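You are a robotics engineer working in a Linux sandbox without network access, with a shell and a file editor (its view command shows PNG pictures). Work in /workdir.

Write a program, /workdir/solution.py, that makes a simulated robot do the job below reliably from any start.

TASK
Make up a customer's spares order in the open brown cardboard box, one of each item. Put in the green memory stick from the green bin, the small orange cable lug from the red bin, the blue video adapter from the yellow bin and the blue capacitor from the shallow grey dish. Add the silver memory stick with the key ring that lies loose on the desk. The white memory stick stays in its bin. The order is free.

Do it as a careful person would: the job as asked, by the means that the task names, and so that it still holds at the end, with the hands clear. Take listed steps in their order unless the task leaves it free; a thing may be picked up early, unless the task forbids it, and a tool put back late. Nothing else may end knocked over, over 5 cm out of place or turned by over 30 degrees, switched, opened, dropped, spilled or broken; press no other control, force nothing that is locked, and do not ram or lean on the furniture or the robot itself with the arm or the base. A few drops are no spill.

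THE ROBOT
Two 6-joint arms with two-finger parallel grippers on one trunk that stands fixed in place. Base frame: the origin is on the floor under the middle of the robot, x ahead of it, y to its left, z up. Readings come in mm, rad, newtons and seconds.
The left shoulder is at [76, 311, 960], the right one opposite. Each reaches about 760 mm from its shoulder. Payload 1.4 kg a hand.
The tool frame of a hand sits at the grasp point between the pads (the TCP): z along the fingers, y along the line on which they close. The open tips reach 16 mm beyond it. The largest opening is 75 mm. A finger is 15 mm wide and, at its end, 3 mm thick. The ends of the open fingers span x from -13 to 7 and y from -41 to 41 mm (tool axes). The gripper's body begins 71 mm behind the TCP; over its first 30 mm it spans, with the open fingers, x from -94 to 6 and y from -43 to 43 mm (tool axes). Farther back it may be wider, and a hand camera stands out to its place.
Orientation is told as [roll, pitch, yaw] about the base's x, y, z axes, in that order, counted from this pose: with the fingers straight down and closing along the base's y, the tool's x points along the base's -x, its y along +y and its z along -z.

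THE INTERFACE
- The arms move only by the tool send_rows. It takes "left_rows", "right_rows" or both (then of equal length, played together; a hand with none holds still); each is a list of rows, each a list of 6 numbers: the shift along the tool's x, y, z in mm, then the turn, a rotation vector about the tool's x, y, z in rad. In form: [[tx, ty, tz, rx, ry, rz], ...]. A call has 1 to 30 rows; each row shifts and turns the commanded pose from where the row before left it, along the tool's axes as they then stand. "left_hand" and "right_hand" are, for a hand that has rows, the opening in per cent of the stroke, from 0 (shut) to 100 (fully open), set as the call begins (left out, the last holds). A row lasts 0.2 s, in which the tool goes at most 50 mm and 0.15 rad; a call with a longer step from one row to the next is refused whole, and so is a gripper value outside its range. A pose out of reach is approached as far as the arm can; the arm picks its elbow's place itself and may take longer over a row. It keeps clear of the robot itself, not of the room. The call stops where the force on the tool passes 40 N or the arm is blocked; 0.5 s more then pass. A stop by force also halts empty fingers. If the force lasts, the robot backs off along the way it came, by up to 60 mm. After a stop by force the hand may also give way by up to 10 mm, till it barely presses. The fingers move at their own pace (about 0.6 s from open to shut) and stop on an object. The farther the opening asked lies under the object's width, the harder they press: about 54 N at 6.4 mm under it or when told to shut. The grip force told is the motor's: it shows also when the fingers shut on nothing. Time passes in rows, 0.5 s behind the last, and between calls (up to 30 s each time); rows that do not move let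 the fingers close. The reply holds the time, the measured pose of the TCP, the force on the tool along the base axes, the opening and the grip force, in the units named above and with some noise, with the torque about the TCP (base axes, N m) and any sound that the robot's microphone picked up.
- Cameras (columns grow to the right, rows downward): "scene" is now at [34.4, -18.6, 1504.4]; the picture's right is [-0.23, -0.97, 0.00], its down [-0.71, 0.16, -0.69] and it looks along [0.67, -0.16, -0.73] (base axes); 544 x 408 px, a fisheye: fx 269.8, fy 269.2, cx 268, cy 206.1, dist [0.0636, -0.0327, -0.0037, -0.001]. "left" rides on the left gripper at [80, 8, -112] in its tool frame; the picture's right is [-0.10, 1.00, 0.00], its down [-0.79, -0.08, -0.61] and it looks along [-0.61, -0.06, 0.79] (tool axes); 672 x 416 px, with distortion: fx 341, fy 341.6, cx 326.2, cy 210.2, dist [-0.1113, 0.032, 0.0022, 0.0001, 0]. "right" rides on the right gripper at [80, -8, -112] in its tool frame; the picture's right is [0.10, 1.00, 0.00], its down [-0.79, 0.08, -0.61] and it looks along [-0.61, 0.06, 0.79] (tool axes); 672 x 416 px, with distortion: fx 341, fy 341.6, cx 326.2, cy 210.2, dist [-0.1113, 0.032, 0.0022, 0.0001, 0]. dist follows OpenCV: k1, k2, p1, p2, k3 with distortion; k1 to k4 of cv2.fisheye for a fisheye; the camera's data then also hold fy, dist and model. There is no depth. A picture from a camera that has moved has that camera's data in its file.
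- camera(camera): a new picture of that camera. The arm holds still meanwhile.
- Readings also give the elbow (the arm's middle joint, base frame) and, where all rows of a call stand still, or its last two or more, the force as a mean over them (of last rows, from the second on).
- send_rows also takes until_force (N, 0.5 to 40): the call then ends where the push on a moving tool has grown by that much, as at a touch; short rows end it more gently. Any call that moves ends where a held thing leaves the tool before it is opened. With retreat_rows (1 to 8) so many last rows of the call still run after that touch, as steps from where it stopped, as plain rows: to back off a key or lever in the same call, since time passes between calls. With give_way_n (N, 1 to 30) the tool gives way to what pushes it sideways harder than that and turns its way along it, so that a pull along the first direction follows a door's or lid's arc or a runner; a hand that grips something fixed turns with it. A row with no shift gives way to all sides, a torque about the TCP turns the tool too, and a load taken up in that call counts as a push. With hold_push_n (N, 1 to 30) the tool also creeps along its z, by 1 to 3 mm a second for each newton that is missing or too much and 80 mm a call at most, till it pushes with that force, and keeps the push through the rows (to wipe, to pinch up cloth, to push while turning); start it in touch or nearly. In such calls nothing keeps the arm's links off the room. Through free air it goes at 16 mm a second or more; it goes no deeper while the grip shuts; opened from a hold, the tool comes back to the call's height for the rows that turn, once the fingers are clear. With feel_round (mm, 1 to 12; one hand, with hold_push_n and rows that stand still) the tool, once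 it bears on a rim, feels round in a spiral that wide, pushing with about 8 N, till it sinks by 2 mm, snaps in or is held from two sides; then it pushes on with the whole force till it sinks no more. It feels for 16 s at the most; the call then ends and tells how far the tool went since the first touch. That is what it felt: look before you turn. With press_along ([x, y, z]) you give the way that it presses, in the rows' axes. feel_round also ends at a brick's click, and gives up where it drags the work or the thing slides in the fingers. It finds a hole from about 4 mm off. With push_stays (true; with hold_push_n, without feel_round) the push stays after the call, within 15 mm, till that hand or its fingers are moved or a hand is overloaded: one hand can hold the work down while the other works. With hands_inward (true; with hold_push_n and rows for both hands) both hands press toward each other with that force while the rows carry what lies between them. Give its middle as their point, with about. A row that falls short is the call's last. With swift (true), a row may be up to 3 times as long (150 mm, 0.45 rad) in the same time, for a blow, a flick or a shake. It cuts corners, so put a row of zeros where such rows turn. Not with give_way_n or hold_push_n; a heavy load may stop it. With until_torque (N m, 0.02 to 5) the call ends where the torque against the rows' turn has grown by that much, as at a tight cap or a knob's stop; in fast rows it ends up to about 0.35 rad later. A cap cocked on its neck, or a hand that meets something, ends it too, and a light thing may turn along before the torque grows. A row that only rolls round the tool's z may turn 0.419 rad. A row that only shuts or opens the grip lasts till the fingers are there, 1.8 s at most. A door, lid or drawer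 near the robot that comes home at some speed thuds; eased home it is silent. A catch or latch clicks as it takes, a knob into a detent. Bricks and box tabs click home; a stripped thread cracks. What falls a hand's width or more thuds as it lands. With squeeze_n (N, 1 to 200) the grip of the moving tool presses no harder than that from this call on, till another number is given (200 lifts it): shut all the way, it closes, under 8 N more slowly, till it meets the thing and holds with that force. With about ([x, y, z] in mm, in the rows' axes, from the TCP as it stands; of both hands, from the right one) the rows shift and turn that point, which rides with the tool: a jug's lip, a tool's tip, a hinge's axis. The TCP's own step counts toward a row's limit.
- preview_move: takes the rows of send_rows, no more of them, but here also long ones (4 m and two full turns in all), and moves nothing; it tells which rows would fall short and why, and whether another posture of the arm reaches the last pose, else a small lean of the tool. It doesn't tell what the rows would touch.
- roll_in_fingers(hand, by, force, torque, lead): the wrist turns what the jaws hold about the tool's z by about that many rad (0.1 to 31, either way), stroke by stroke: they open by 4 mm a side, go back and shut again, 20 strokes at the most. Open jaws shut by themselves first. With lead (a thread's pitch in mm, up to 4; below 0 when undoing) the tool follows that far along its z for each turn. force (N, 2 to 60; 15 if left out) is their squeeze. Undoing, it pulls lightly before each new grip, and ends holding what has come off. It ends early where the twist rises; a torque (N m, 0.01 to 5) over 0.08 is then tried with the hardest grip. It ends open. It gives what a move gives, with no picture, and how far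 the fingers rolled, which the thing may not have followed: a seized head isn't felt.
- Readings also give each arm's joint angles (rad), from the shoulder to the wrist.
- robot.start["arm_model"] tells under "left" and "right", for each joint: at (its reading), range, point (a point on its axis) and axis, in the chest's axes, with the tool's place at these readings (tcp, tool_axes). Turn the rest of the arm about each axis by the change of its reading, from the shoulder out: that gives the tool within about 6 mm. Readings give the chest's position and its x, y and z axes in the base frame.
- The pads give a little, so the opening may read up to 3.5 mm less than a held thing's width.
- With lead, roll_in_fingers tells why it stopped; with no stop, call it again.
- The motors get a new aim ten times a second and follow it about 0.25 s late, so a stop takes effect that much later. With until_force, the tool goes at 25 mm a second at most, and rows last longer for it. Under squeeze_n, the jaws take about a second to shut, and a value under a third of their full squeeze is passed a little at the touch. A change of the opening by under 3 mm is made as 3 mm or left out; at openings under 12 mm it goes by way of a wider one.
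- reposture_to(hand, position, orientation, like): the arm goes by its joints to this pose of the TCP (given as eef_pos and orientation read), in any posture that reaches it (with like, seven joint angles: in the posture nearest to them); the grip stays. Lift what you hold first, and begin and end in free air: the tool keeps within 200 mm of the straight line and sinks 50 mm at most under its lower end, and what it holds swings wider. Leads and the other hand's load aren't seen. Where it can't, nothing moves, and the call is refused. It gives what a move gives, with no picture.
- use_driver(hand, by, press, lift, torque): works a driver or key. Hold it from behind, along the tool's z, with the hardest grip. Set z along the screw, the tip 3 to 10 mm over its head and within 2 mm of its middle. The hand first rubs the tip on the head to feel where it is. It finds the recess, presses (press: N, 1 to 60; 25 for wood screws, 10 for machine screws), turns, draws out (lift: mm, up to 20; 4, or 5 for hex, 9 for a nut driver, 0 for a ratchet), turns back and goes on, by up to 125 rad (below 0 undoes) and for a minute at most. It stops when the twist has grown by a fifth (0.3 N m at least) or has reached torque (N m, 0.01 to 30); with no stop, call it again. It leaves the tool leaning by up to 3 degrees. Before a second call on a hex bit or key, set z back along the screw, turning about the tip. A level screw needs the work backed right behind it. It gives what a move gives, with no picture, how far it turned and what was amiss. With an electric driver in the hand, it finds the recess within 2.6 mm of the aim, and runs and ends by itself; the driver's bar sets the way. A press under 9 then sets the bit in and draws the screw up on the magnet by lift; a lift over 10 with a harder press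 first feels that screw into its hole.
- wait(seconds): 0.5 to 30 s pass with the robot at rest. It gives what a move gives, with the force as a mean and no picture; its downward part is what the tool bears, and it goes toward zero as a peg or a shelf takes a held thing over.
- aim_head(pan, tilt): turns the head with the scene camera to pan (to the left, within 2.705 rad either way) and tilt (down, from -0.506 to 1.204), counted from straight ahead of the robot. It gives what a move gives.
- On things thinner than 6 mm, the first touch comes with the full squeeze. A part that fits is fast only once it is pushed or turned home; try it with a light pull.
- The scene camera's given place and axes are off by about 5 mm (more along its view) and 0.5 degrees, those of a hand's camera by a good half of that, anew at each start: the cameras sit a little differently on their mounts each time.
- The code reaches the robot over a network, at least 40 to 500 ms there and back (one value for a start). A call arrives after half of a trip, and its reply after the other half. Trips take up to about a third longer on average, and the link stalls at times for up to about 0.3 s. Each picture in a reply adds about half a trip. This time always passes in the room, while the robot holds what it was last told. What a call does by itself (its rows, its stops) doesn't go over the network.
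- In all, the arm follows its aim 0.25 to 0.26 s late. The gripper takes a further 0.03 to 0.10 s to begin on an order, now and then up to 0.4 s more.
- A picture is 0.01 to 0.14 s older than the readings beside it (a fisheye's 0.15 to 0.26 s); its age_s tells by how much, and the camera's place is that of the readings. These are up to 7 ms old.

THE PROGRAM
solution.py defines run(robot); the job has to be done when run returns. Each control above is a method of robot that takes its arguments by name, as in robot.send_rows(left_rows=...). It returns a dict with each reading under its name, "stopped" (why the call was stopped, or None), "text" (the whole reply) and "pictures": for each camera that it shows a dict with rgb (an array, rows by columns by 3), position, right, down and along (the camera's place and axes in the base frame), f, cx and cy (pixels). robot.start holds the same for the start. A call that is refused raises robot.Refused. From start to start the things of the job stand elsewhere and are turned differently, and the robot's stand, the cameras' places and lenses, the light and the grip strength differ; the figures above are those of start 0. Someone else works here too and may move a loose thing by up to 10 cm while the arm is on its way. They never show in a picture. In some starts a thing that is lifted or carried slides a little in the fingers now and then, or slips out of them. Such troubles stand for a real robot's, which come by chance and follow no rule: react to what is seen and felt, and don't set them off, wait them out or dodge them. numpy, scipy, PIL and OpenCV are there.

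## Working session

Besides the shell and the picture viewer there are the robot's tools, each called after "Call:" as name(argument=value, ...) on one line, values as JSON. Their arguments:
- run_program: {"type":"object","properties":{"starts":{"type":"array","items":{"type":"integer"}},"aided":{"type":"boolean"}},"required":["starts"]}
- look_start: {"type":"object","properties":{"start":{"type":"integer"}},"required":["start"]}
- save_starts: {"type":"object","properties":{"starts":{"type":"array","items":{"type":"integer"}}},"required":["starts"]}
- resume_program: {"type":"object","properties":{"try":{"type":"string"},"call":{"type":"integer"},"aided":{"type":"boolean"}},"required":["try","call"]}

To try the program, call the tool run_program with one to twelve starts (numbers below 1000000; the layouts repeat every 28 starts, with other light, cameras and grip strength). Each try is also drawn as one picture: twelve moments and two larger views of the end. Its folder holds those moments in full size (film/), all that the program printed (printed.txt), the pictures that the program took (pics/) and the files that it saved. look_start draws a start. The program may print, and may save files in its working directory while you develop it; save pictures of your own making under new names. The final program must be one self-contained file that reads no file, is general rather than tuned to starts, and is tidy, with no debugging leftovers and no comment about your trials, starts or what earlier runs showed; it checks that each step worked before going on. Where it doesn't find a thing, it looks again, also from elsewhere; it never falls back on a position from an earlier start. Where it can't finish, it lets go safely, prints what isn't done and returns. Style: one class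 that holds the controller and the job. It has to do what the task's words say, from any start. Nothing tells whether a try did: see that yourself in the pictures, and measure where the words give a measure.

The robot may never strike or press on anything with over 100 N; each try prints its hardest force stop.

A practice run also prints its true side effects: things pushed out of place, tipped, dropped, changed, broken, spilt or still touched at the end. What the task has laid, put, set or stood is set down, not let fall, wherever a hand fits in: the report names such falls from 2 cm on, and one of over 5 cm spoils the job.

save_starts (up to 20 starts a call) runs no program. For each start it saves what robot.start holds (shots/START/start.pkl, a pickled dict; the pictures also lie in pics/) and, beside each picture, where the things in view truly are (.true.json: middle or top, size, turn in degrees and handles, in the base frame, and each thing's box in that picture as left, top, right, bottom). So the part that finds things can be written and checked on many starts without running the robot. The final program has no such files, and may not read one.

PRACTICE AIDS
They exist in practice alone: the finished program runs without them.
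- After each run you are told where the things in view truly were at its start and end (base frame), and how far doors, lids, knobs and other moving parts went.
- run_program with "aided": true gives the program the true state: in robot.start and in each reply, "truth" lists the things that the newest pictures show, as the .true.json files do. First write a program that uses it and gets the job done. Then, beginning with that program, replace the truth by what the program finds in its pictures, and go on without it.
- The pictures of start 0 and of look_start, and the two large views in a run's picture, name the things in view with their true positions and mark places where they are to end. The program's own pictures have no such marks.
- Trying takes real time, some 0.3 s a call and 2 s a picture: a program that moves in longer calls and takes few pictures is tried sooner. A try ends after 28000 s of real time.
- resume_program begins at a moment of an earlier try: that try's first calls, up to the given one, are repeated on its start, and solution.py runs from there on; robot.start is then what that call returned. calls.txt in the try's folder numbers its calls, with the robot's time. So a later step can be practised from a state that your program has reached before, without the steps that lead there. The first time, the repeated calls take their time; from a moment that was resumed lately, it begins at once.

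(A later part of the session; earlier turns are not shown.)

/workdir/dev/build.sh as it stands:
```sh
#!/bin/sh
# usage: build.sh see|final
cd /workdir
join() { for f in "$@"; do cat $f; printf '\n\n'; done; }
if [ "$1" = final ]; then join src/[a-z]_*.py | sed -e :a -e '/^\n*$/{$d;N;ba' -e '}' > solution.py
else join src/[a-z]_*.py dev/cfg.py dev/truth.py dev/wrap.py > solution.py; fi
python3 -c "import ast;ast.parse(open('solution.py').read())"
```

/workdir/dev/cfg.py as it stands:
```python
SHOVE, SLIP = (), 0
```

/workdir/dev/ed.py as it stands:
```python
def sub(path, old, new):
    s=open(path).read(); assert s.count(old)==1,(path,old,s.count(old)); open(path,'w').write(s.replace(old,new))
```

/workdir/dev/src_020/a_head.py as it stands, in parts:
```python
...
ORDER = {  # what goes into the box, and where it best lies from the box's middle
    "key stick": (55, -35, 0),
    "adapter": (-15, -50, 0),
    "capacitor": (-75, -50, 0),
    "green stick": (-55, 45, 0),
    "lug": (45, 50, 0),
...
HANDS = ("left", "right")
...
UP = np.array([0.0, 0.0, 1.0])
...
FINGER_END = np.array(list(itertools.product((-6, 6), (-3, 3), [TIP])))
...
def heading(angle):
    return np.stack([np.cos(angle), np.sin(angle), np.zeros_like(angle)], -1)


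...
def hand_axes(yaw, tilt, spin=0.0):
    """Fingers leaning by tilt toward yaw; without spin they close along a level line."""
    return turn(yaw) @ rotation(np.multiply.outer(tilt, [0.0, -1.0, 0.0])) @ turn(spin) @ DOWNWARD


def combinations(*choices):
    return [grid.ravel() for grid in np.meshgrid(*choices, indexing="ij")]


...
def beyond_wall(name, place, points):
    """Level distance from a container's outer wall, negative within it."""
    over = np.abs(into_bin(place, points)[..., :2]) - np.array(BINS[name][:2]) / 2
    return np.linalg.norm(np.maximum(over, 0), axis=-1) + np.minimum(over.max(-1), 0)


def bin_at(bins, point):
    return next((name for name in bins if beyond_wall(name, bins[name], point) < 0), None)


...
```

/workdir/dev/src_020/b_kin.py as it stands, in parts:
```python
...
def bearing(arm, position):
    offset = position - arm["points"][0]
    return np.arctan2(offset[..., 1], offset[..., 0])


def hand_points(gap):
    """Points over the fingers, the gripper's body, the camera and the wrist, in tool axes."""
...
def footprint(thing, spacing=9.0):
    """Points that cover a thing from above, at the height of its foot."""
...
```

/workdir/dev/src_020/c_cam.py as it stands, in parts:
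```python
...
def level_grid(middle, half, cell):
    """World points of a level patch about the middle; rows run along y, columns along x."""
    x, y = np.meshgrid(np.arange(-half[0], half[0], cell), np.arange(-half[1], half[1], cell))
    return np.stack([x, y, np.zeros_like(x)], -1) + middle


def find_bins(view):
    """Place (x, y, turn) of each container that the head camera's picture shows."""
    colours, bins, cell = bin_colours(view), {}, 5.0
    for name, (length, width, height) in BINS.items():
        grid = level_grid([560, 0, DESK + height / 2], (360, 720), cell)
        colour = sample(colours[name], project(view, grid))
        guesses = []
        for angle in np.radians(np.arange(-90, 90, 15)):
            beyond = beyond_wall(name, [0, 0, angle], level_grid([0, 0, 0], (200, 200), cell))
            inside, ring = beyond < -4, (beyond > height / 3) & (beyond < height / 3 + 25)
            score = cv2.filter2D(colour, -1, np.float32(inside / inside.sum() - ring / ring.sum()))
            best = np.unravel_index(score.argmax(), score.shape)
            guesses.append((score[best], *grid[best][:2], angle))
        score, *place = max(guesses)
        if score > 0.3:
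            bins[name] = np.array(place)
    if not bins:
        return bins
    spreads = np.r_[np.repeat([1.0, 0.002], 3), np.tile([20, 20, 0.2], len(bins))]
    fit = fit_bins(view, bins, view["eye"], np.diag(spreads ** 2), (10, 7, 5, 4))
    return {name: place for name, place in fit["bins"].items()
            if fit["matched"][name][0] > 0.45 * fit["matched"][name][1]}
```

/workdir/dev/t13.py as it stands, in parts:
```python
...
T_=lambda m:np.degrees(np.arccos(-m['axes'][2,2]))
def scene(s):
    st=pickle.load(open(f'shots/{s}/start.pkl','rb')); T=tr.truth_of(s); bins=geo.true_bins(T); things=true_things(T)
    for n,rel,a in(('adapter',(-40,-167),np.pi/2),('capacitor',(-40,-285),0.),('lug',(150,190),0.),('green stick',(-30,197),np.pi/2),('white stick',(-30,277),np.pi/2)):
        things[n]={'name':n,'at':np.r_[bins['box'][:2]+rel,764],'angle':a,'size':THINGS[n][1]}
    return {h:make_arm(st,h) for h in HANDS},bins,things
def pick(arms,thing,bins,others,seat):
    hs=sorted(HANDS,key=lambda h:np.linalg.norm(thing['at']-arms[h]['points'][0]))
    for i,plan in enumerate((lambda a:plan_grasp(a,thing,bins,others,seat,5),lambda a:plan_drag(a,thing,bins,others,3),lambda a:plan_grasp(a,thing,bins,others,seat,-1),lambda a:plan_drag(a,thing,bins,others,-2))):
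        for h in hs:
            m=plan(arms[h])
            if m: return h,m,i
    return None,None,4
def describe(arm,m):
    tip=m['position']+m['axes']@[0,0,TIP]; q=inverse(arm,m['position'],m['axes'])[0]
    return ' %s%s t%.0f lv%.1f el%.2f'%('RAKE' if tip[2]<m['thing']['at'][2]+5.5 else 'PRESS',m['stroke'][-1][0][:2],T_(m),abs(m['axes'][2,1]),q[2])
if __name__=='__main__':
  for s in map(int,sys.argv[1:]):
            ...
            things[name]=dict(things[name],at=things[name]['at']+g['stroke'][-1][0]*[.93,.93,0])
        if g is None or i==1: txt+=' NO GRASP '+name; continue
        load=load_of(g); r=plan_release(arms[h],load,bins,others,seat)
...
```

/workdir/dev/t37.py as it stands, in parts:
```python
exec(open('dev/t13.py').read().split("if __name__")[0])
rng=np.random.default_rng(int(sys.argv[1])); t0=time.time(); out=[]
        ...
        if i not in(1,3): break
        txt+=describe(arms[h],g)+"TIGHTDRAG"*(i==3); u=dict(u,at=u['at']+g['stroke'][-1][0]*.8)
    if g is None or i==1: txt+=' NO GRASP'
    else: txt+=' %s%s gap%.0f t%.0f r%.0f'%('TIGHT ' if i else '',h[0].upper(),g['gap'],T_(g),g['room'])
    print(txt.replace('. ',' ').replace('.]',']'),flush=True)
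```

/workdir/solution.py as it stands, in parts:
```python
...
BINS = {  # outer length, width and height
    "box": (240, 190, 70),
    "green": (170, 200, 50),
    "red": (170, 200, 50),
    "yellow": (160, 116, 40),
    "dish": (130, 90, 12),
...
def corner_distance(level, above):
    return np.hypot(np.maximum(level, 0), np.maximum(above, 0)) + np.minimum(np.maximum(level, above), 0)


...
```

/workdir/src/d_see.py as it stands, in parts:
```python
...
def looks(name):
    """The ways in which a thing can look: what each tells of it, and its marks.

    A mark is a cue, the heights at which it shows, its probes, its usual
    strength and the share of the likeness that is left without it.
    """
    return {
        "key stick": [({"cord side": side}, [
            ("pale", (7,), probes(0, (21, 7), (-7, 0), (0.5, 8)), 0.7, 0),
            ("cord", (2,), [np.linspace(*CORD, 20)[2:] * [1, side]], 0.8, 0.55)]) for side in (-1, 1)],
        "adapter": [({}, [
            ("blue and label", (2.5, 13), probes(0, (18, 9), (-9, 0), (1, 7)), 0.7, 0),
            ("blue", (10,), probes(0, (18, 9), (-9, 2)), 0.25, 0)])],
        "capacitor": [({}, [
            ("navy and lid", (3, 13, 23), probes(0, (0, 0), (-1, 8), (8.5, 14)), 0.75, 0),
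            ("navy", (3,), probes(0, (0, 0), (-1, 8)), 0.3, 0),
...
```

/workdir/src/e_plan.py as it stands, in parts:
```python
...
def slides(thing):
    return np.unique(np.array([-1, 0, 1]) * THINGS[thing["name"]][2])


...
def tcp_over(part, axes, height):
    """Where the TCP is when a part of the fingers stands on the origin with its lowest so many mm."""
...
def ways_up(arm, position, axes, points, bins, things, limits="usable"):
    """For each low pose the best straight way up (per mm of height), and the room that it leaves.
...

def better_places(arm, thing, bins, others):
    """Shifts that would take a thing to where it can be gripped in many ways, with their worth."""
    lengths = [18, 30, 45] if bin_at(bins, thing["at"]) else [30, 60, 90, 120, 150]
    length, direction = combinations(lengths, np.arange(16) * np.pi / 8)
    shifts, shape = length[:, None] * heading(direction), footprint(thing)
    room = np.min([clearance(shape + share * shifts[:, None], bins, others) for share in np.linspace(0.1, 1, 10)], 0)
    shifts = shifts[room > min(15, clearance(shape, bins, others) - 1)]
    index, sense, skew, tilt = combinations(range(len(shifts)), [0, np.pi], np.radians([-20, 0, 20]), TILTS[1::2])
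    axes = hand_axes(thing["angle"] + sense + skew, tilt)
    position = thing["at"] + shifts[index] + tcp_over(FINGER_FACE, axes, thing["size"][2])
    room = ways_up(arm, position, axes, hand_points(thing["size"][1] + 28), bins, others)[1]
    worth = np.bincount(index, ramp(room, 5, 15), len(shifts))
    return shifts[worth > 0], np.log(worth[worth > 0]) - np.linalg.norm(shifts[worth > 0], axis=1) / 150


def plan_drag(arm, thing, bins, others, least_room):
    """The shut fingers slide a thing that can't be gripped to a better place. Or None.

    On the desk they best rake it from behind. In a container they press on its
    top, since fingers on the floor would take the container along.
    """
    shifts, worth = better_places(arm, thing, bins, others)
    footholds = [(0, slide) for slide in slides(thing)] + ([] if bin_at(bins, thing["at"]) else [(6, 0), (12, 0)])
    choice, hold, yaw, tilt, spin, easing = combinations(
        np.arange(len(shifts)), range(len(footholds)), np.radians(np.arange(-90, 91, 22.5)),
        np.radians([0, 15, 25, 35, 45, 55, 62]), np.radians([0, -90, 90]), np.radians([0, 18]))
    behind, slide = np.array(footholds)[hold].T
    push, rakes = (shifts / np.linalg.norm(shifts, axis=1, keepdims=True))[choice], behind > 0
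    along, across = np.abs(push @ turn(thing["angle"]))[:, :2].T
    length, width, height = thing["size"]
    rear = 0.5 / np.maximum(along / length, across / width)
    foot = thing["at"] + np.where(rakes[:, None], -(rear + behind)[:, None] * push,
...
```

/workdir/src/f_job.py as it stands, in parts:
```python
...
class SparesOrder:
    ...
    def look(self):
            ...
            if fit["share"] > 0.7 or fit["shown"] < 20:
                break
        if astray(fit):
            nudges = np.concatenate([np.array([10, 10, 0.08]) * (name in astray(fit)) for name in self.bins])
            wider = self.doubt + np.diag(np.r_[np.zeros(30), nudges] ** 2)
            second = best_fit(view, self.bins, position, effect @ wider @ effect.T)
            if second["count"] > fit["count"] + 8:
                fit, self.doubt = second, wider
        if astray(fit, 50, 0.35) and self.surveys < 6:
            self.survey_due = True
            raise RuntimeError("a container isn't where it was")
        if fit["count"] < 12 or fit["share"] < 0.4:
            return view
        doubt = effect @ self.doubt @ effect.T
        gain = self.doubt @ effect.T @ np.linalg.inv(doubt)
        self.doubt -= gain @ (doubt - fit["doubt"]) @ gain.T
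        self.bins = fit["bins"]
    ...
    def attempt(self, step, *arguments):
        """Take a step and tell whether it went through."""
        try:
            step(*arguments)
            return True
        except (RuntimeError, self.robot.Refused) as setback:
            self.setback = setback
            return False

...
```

View /workdir/view/m.png

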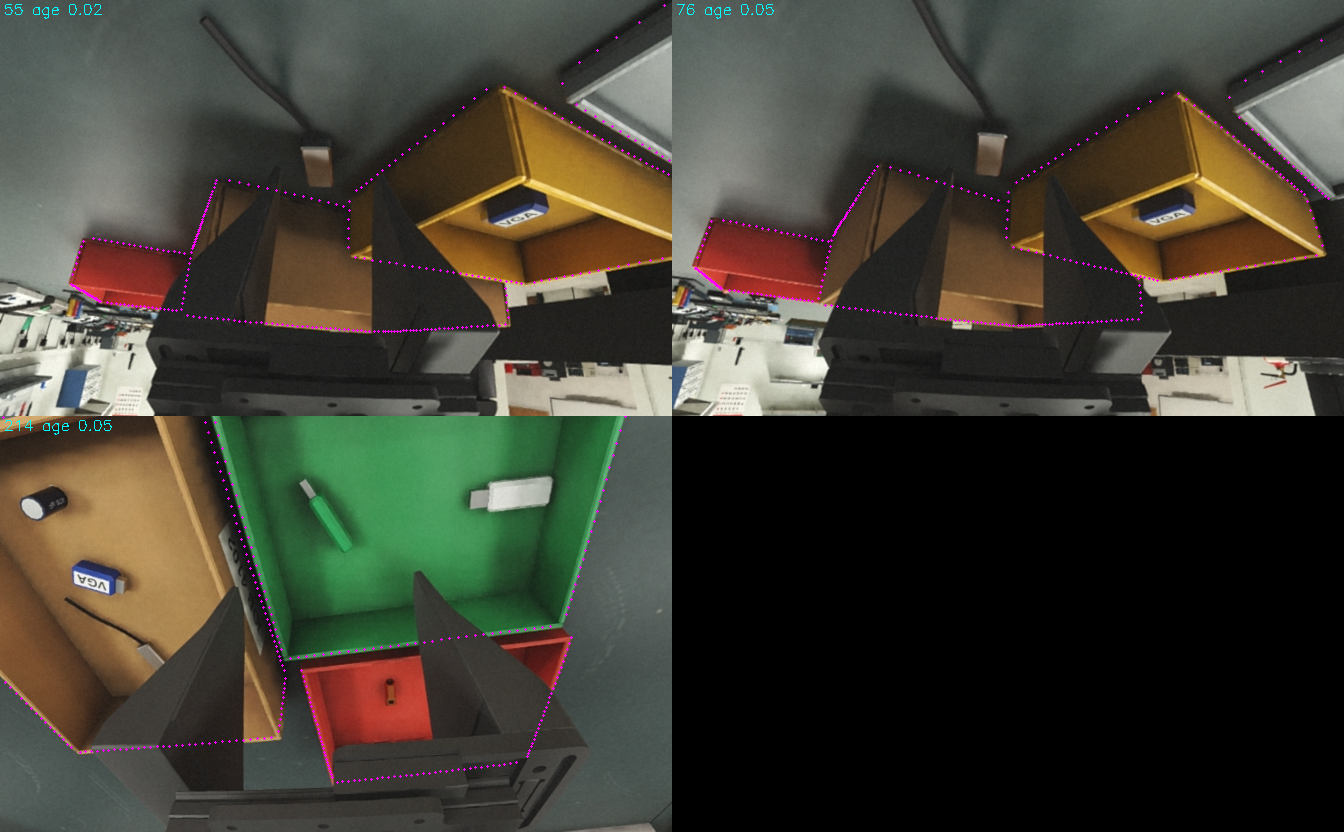

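```bash
cd /workdir; sed -i 's/astray(fit, 50, 0.35)/astray(fit, 50, 0.3)/' src/f_job.py; cat > dev/t45.py <<'E'
exec(open('dev/t13.py').read().split("if __name__")[0])
rng=np.random.default_rng(int(sys.argv[1])); t0=time.time(); n=0
while time.time()-t0<float(sys.argv[2]):
    s=rng.integers(28); arms,bins,things=scene(s); name='key stick'; t=things[name]
    others=[v for k,v in things.items() if k!=name]
    while True:
        d=rng.uniform(50,100)*heading(rng.uniform(0,7)); u=dict(t,at=t['at']+d)
        if min(beyond_wall(b,bins[b],footprint(u)).min() for b in bins)>5: break
    seat=np.r_[bins['box'][:2],764]+ORDER[name]; n+=1
    txt='%2d %s %s a%.0f wall %.0f:'%(s,bins['box'][:2],u['at'][:2],np.degrees(u['angle']),min(beyond_wall(b,bins[b],footprint(u)[:12]).min() for b in bins))
    for k in range(4):
        h,g,i=pick(arms,u,bins,others,seat)
        if i not in(1,3): break
        txt+=describe(arms[h],g)+'TIGHTDRAG'*(i==3); u=dict(u,at=u['at']+g['stroke'][-1][0]*[.9,.9,0])
    if g is None or i in(1,3): txt+=' NO GRASP'
    else: txt+=' %s%s gap%.0f t%.0f r%.0f'%('TIGHT ' if i else '',h[0].upper(),g['gap'],T_(g),g['room'])
    print(txt.replace('. ',' ').replace('.]',']'),flush=True)
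E
export OMP_NUM_THREADS=1; (python3 dev/t45.py 1 500 > /tmp/a.txt &) ; python3 dev/t45.py 2 500 > /tmp/b.txt; sleep 30; cat /tmp/a.txt /tmp/b.txt > /tmp/c.txt; wc -l < /tmp/c.txt; grep -c RAKE /tmp/c.txt; grep -c PRESS /tmp/c.txt; grep -E "TIGHT|NO GRASP" /tmp/c.txt | cut -c1-150 | head -30
```

```text
421
160
47
21 [470 130] [750  -5] a-54 wall 144: NO GRASP
20 [520  80] [774 -60] a137 wall 135: PRESS[-139  -57] t62 lv0.9 el0.64TIGHTDRAG RAKE[ -61 -147] t25 lv0.4 el0.77 R gap42 t20 r18
10 [470 130] [759  -1] a161 wall 167: PRESS[-85  85] t62 lv0.9 el0.61TIGHTDRAG L gap42 t45 r12
 2 [420 130] [782 -57] a-47 wall 237: NO GRASP
23 [470  80] [694  39] a196 wall 98: RAKE[-26  64] t45 lv0.7 el0.74TIGHTDRAG L gap42 t40 r12
 1 [470  80] [739 -77] a114 wall 154: NO GRASP
10 [470 130] [775   2] a161 wall 183: NO GRASP
20 [520  80] [ 809 -125] a137 wall 197: NO GRASP
 1 [470  80] [746 -96] a114 wall 168: NO GRASP
21 [470 130] [795 -40] a-54 wall 197: NO GRASP
21 [470 130] [728  -8] a-54 wall 124: NO GRASP
 1 [470  80] [ 772 -110] a114 wall 198: NO GRASP
 1 [470  80] [763 -79] a114 wall 177: NO GRASP
21 [470 130] [721  29] a-54 wall 113: NO GRASP
21 [470 130] [696  21] a-54 wall 88: NO GRASP
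```

```bash
cd /workdir; cat > dev/t46.py <<'E'
exec(open('dev/t13.py').read().split("if __name__")[0])
for s,x,y in ((21,750,-5),(2,782,-57),(1,739,-77),(10,775,2),(20,809,-125),(1,746,-96),(21,728,-8),(21,721,29),(21,696,21),(1,772,-110)):
    arms,bins,things=scene(s); name='key stick'; u=dict(things[name],at=np.array([x,y,760.])); others=[v for k,v in things.items() if k!=name]
    txt='%d %s'%(s,u['at'][:2])
    for h in HANDS:
        arm=arms[h]; sh,w=better_places(arm,u,bins,others)
        yaw,tilt,spin=combinations(np.radians(np.arange(-90,91,22.5)),np.radians([0,15,25,35,45,55,62]),np.radians([0,-90,90]))
        axes=hand_axes(bearing(arm,u['at'])+yaw,tilt,spin); p=u['at']+7*UP+tcp_over(FINGER_END,axes,1.)
        room=ways_up(arm,p,axes,hand_points(0),bins,others)[1]
        txt+=' | %s d%.0f places %d press poses %d best room %.0f'%(h[0],np.linalg.norm((u['at']-arm['points'][0])[:2]),len(sh),(room>-2).sum(),room.max())
    seat=np.r_[bins['box'][:2],764]+ORDER[name]
    for k in range(4):
        h,g,i=pick(arms,u,bins,others,seat)
        if i not in(1,3): break
        txt+=describe(arms[h],g)+'T'*(i==3); u=dict(u,at=u['at']+g['stroke'][-1][0]*[.9,.9,0])
    print(txt,'ok' if g and i in(0,2) else 'NO',flush=True)
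E
OMP_NUM_THREADS=1 python3 dev/t46.py
```

```text
21 [750.  -5.] | l d754 places 0 press poses 0 best room -inf | r d751 places 0 press poses 2 best room 4 NO
2 [782. -57.] | l d805 places 0 press poses 0 best room -inf | r d762 places 2 press poses 0 best room -inf NO
1 [739. -77.] | l d777 places 0 press poses 0 best room -inf | r d715 places 0 press poses 8 best room 16 NO
10 [775.   2.] | l d775 places 4 press poses 0 best room -inf | r d776 places 0 press poses 0 best room -inf NO
20 [ 809. -125.] | l d861 places 0 press poses 0 best room -inf | r d769 places 0 press poses 0 best room -inf NO
1 [746. -96.] | l d792 places 0 press poses 0 best room -inf | r d716 places 0 press poses 8 best room 16 NO
21 [728.  -8.] | l d735 places 0 press poses 6 best room 6 | r d729 places 0 press poses 8 best room 12 NO
21 [721.  29.] | l d714 places 0 press poses 8 best room 4 | r d738 places 0 press poses 6 best room 4 NO
21 [696.  21.] | l d694 places 0 press poses 16 best room 3 | r d713 places 0 press poses 8 best room 4 NO
1 [ 772. -110.] | l d822 places 0 press poses 0 best room -inf | r d737 places 0 press poses 6 best room 5 NO
```

```bash
cd /workdir; python3 - <<'E'
import sys; sys.path.insert(0,'dev')
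from ed import sub
sub('src/e_plan.py','''def better_places(arm, thing, bins, others):
    """Shifts that would take a thing to where it can be gripped in many ways, with their worth."""
    lengths = [18, 30, 45] if bin_at(bins, thing["at"]) else [30, 60, 90, 120, 150]
''','''def better_places(arm, thing, bins, others, lengths):
    """Shifts that would take a thing to where it can be gripped in many ways, with their worth."""
''')
sub('src/e_plan.py','''    shifts, worth = better_places(arm, thing, bins, others)
    footholds = [(0, slide) for slide in slides(thing)] + ([] if bin_at(bins, thing["at"]) else [(6, 0), (12, 0)])
''','''    scene, on_desk = (arm, thing, bins, others), not bin_at(bins, thing["at"])
    shifts, worth = better_places(*scene, [30, 60, 90, 120, 150] if on_desk else [18, 30, 45])
    if on_desk and not len(shifts):
        shifts, worth = better_places(*scene, [180, 210, 240, 270])
    footholds = [(0, slide) for slide in slides(thing)] + [(6, 0), (12, 0)] * on_desk
''')
sub('dev/t46.py','better_places(arm,u,bins,others)','better_places(arm,u,bins,others,[180,210,240,270])')
E
OMP_NUM_THREADS=1 python3 dev/t46.py | sed 's/press poses/pp/g; s/best room/r/g'
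```

```text
21 [750.  -5.] | l d754 places 0 pp 0 r -inf | r d751 places 4 pp 2 r 4 PRESS[-100. -249.] t62 lv0.9 el0.61 ok
2 [782. -57.] | l d805 places 1 pp 0 r -inf | r d762 places 10 pp 0 r -inf NO
1 [739. -77.] | l d777 places 0 pp 0 r -inf | r d715 places 11 pp 8 r 16 RAKE[-193. -198.] t55 lv0.8 el0.69 ok
10 [775.   2.] | l d775 places 2 pp 0 r -inf | r d776 places 11 pp 0 r -inf NO
20 [ 809. -125.] | l d861 places 0 pp 0 r -inf | r d769 places 10 pp 0 r -inf NO
1 [746. -96.] | l d792 places 0 pp 0 r -inf | r d716 places 9 pp 8 r 16 RAKE[-198.  -84.] t55 lv0.8 el0.65 ok
21 [728.  -8.] | l d735 places 0 pp 6 r 6 | r d729 places 4 pp 8 r 12 PRESS[-103. -249.] t55 lv0.8 el0.76 ok
21 [721.  29.] | l d714 places 0 pp 8 r 4 | r d738 places 3 pp 6 r 4 PRESS[-103. -249.] t55 lv0.8 el0.61T ok
21 [696.  21.] | l d694 places 0 pp 16 r 3 | r d713 places 3 pp 8 r 4 PRESS[-103. -249.] t45 lv0.7 el0.61 ok
1 [ 772. -110.] | l d822 places 0 pp 0 r -inf | r d737 places 9 pp 6 r 5 PRESS[-218.  -92.] t55 lv0.8 el0.62 ok
```

```bash
cd /workdir; echo "SHOVE, SLIP = ('lug', 'green stick', 'adapter'), 0" > dev/cfg.py; sh dev/build.sh see; rm -f view/set2.pkl
```

```text
(no output)
```

Call:
run_program(starts=[65,74,88,96,103], aided=true)

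```text
start 65: the program ran to its end; ended at 396 s after 214 calls; force stops 0; side effects: none; picture: runs/021_start65/film.png
truly, at the start (base frame, mm): memory stick middle [440.0, 227.0, 768.0], turned 180.0 degrees; shipping box middle [470.0, 30.0, 795.0], turned 180.0 degrees; cable lug middle [620.0, 220.0, 769.0], turned -178.0 degrees; video adapter middle [430.0, -137.0, 771.0], turned 180.0 degrees; capacitor middle [430.0, -255.0, 776.0], turned 180.0 degrees; keyring memory stick middle [650.0, -139.0, 763.0], turned -83.0 degrees; untested bin middle [430.0, -140.0, 780.0], turned 180.0 degrees; passed bin middle [440.0, 240.0, 785.0], turned 180.0 degrees; parts dish middle [430.0, -255.0, 766.0], turned 180.0 degrees; memory stick middle [440.0, 307.0, 768.0], turned 180.0 degrees; failed bin middle [620.0, 250.0, 785.0], turned 180.0 degrees
truly, at the end (base frame, mm): memory stick middle [404.0, 73.0, 768.0], turned 46.0 degrees; shipping box middle [470.0, 30.0, 795.0], turned 180.0 degrees; cable lug middle [520.0, 58.0, 769.0], turned 97.0 degrees; video adapter middle [414.0, 0.0, 771.0], turned -130.0 degrees; capacitor middle [441.0, 38.0, 776.0], turned -143.0 degrees; keyring memory stick middle [520.0, -6.0, 767.0], turned -87.0 degrees; memory stick middle [440.0, 307.0, 768.0], turned 180.0 degrees; parts dish middle [430.0, -255.0, 766.0], turned 180.0 degrees; passed bin middle [440.0, 240.0, 785.0], turned 180.0 degrees; untested bin middle [427.0, -140.0, 780.0], turned 180.0 degrees
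truly, parts that move: aluminium laptop power button slides from 0 (shut) to 2 (open) mm: -0 at the start, -0 to -0 on the way, -0 at the end
61 the adapter isn't where it was
133 the green stick dragged
180 the lug dragged
The order is complete.
calls 214 time 396 cpu 57

start 74: the program ran to its end; ended at 361 s after 232 calls; force stops 0; side effects: none; picture: runs/021_start74/film.png
truly, at the start (base frame, mm): memory stick middle [440.0, 327.0, 768.0], turned -180.0 degrees; shipping box middle [470.0, 130.0, 795.0], turned -180.0 degrees; video adapter middle [430.0, -37.0, 771.0], turned -180.0 degrees; capacitor middle [430.0, -155.0, 776.0], turned -180.0 degrees; keyring memory stick middle [698.0, -112.0, 763.0], turned 76.0 degrees; parts dish middle [430.0, -155.0, 766.0], turned -180.0 degrees; untested bin middle [430.0, -40.0, 780.0], turned -180.0 degrees; memory stick middle [440.0, 407.0, 768.0], turned 180.0 degrees; passed bin middle [440.0, 340.0, 785.0], turned -180.0 degrees; aluminium laptop middle [600.0, -580.0, 770.0], turned -90.0 degrees
truly, at the end (base frame, mm): memory stick middle [489.0, 173.0, 768.0], turned 44.0 degrees; shipping box middle [471.0, 131.0, 795.0], turned 180.0 degrees; cable lug middle [554.0, 173.0, 769.0], turned 88.0 degrees; video adapter middle [429.0, 150.0, 771.0], turned 111.0 degrees; capacitor middle [394.0, 90.0, 776.0], turned 165.0 degrees; keyring memory stick middle [486.0, 111.0, 767.0], turned 85.0 degrees; memory stick middle [440.0, 407.0, 768.0], turned 180.0 degrees; passed bin middle [440.0, 340.0, 785.0], turned 180.0 degrees; parts dish middle [430.0, -155.0, 766.0], turned 180.0 degrees; failed bin middle [620.0, 350.0, 785.0], turned -180.0 degrees; aluminium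 laptop middle [600.0, -580.0, 770.0], turned -90.0 degrees
truly, parts that move: aluminium laptop power button slides from 0 (shut) to 2 (open) mm: -0 at the start, -0 to -0 on the way, -0 at the end
57 the adapter dragged
66 the adapter isn't where it was
142 the green stick dragged
191 the fingers came down beside the lug
The order is complete.
calls 232 time 361 cpu 65

start 88: the program ran to its end; ended at 444 s after 226 calls; force stops 0; side effects: none; picture: runs/021_start88/film.png
truly, at the start (base frame, mm): memory stick middle [440.0, 227.0, 768.0], turned 180.0 degrees; shipping box middle [470.0, 30.0, 795.0], turned 180.0 degrees; video adapter middle [430.0, -137.0, 771.0], turned 180.0 degrees; keyring memory stick middle [627.0, -184.0, 763.0], turned -105.0 degrees; untested bin middle [430.0, -140.0, 780.0], turned 180.0 degrees; parts dish middle [430.0, -255.0, 766.0], turned 180.0 degrees; memory stick middle [440.0, 307.0, 768.0], turned 180.0 degrees; passed bin middle [440.0, 240.0, 785.0], turned 180.0 degrees
truly, at the end (base frame, mm): memory stick middle [414.0, 69.0, 768.0], turned 28.0 degrees; shipping box middle [470.0, 30.0, 795.0], turned 180.0 degrees; cable lug middle [517.0, 72.0, 769.0], turned 111.0 degrees; video adapter middle [448.0, 5.0, 771.0], turned 99.0 degrees; capacitor middle [392.0, 2.0, 776.0], turned 179.0 degrees; keyring memory stick middle [515.0, -7.0, 767.0], turned -86.0 degrees; memory stick middle [440.0, 307.0, 768.0], turned -180.0 degrees; parts dish middle [430.0, -255.0, 766.0], turned 180.0 degrees; passed bin middle [441.0, 240.0, 785.0], turned -180.0 degrees; untested bin middle [430.0, -140.0, 780.0], turned 180.0 degrees
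truly, parts that move: aluminium laptop power button slides from 0 (shut) to 2 (open) mm: -0 at the start, -0 to -0 on the way, -0 at the end
66 the adapter dragged
139 the green stick dragged
190 the lug dragged
The order is complete.
calls 226 time 444 cpu 63

start 96: the program ran to its end; ended at 422 s after 242 calls; force stops 0; side effects: none; picture: runs/021_start96/film.png
truly, at the start (base frame, mm): memory stick middle [440.0, 227.0, 768.0], turned 180.0 degrees; shipping box middle [470.0, 30.0, 795.0], turned 180.0 degrees; cable lug middle [620.0, 220.0, 769.0], turned -178.0 degrees; video adapter middle [430.0, -137.0, 771.0], turned 180.0 degrees; capacitor middle [430.0, -255.0, 776.0], turned 180.0 degrees; keyring memory stick middle [724.0, -232.0, 763.0], turned 14.0 degrees; untested bin middle [430.0, -140.0, 780.0], turned 180.0 degrees; passed bin middle [440.0, 240.0, 785.0], turned 180.0 degrees; parts dish middle [430.0, -255.0, 766.0], turned 180.0 degrees; memory stick middle [440.0, 307.0, 768.0], turned 180.0 degrees; failed bin middle [620.0, 250.0, 785.0], turned 180.0 degrees
truly, at the end (base frame, mm): memory stick middle [415.0, 74.0, 768.0], turned 27.0 degrees; shipping box middle [470.0, 30.0, 795.0], turned 180.0 degrees; cable lug middle [519.0, 71.0, 769.0], turned 163.0 degrees; video adapter middle [423.0, -18.0, 771.0], turned -43.0 degrees; capacitor middle [393.0, 13.0, 776.0], turned 167.0 degrees; keyring memory stick middle [525.0, 28.0, 767.0], turned 115.0 degrees; memory stick middle [440.0, 307.0, 768.0], turned -180.0 degrees; passed bin middle [440.0, 240.0, 785.0], turned -180.0 degrees; parts dish middle [430.0, -255.0, 766.0], turned 180.0 degrees; untested bin middle [431.0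, -140.0, 780.0], turned 180.0 degrees
truly, parts that move: aluminium laptop power button slides from 0 (shut) to 2 (open) mm: -0 at the start, -0 to -0 on the way, -0 at the end
27 the key stick dragged
74 the adapter dragged
155 the green stick dragged
205 the lug dragged
The order is complete.
calls 242 time 422 cpu 62

start 103: the program ran to its end; ended at 420 s after 267 calls; force stops 0; side effects: none; picture: runs/021_start103/film.png
truly, at the start (base frame, mm): memory stick middle [390.0, 277.0, 768.0], turned 180.0 degrees; shipping box middle [420.0, 80.0, 795.0], turned 180.0 degrees; video adapter middle [380.0, -87.0, 771.0], turned 180.0 degrees; capacitor middle [380.0, -205.0, 776.0], turned 180.0 degrees; keyring memory stick middle [644.0, -121.0, 763.0], turned -31.0 degrees; untested bin middle [380.0, -90.0, 780.0], turned 180.0 degrees; memory stick middle [390.0, 357.0, 768.0], turned 180.0 degrees; parts dish middle [380.0, -205.0, 766.0], turned 180.0 degrees; passed bin middle [390.0, 290.0, 785.0], turned 180.0 degrees; failed bin middle [570.0, 300.0, 785.0], turned 180.0 degrees
truly, at the end (base frame, mm): memory stick middle [365.0, 121.0, 768.0], turned -149.0 degrees; shipping box middle [420.0, 81.0, 795.0], turned 180.0 degrees; cable lug middle [463.0, 121.0, 769.0], turned 126.0 degrees; video adapter middle [388.0, 67.0, 771.0], turned 109.0 degrees; capacitor middle [354.0, 32.0, 776.0], turned -122.0 degrees; keyring memory stick middle [460.0, 49.0, 767.0], turned -100.0 degrees; memory stick middle [390.0, 357.0, 768.0], turned 180.0 degrees; passed bin middle [390.0, 290.0, 785.0], turned 180.0 degrees; parts dish middle [380.0, -205.0, 766.0], turned 180.0 degrees; failed bin middle [570.0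, 300.0, 785.0], turned 180.0 degrees; aluminium laptop middle [550.0, -630.0, 770.0], turned -90.0 degrees
truly, parts that move: aluminium laptop power button slides from 0 (shut) to 2 (open) mm: -0 at the start, -0 to -0 on the way, -0 at the end
63 the adapter dragged
135 the green stick dragged
146 the green stick isn't where it was
168 the green stick dragged
221 the fingers came down beside the lug
The order is complete.
calls 267 time 420 cpu 82
```

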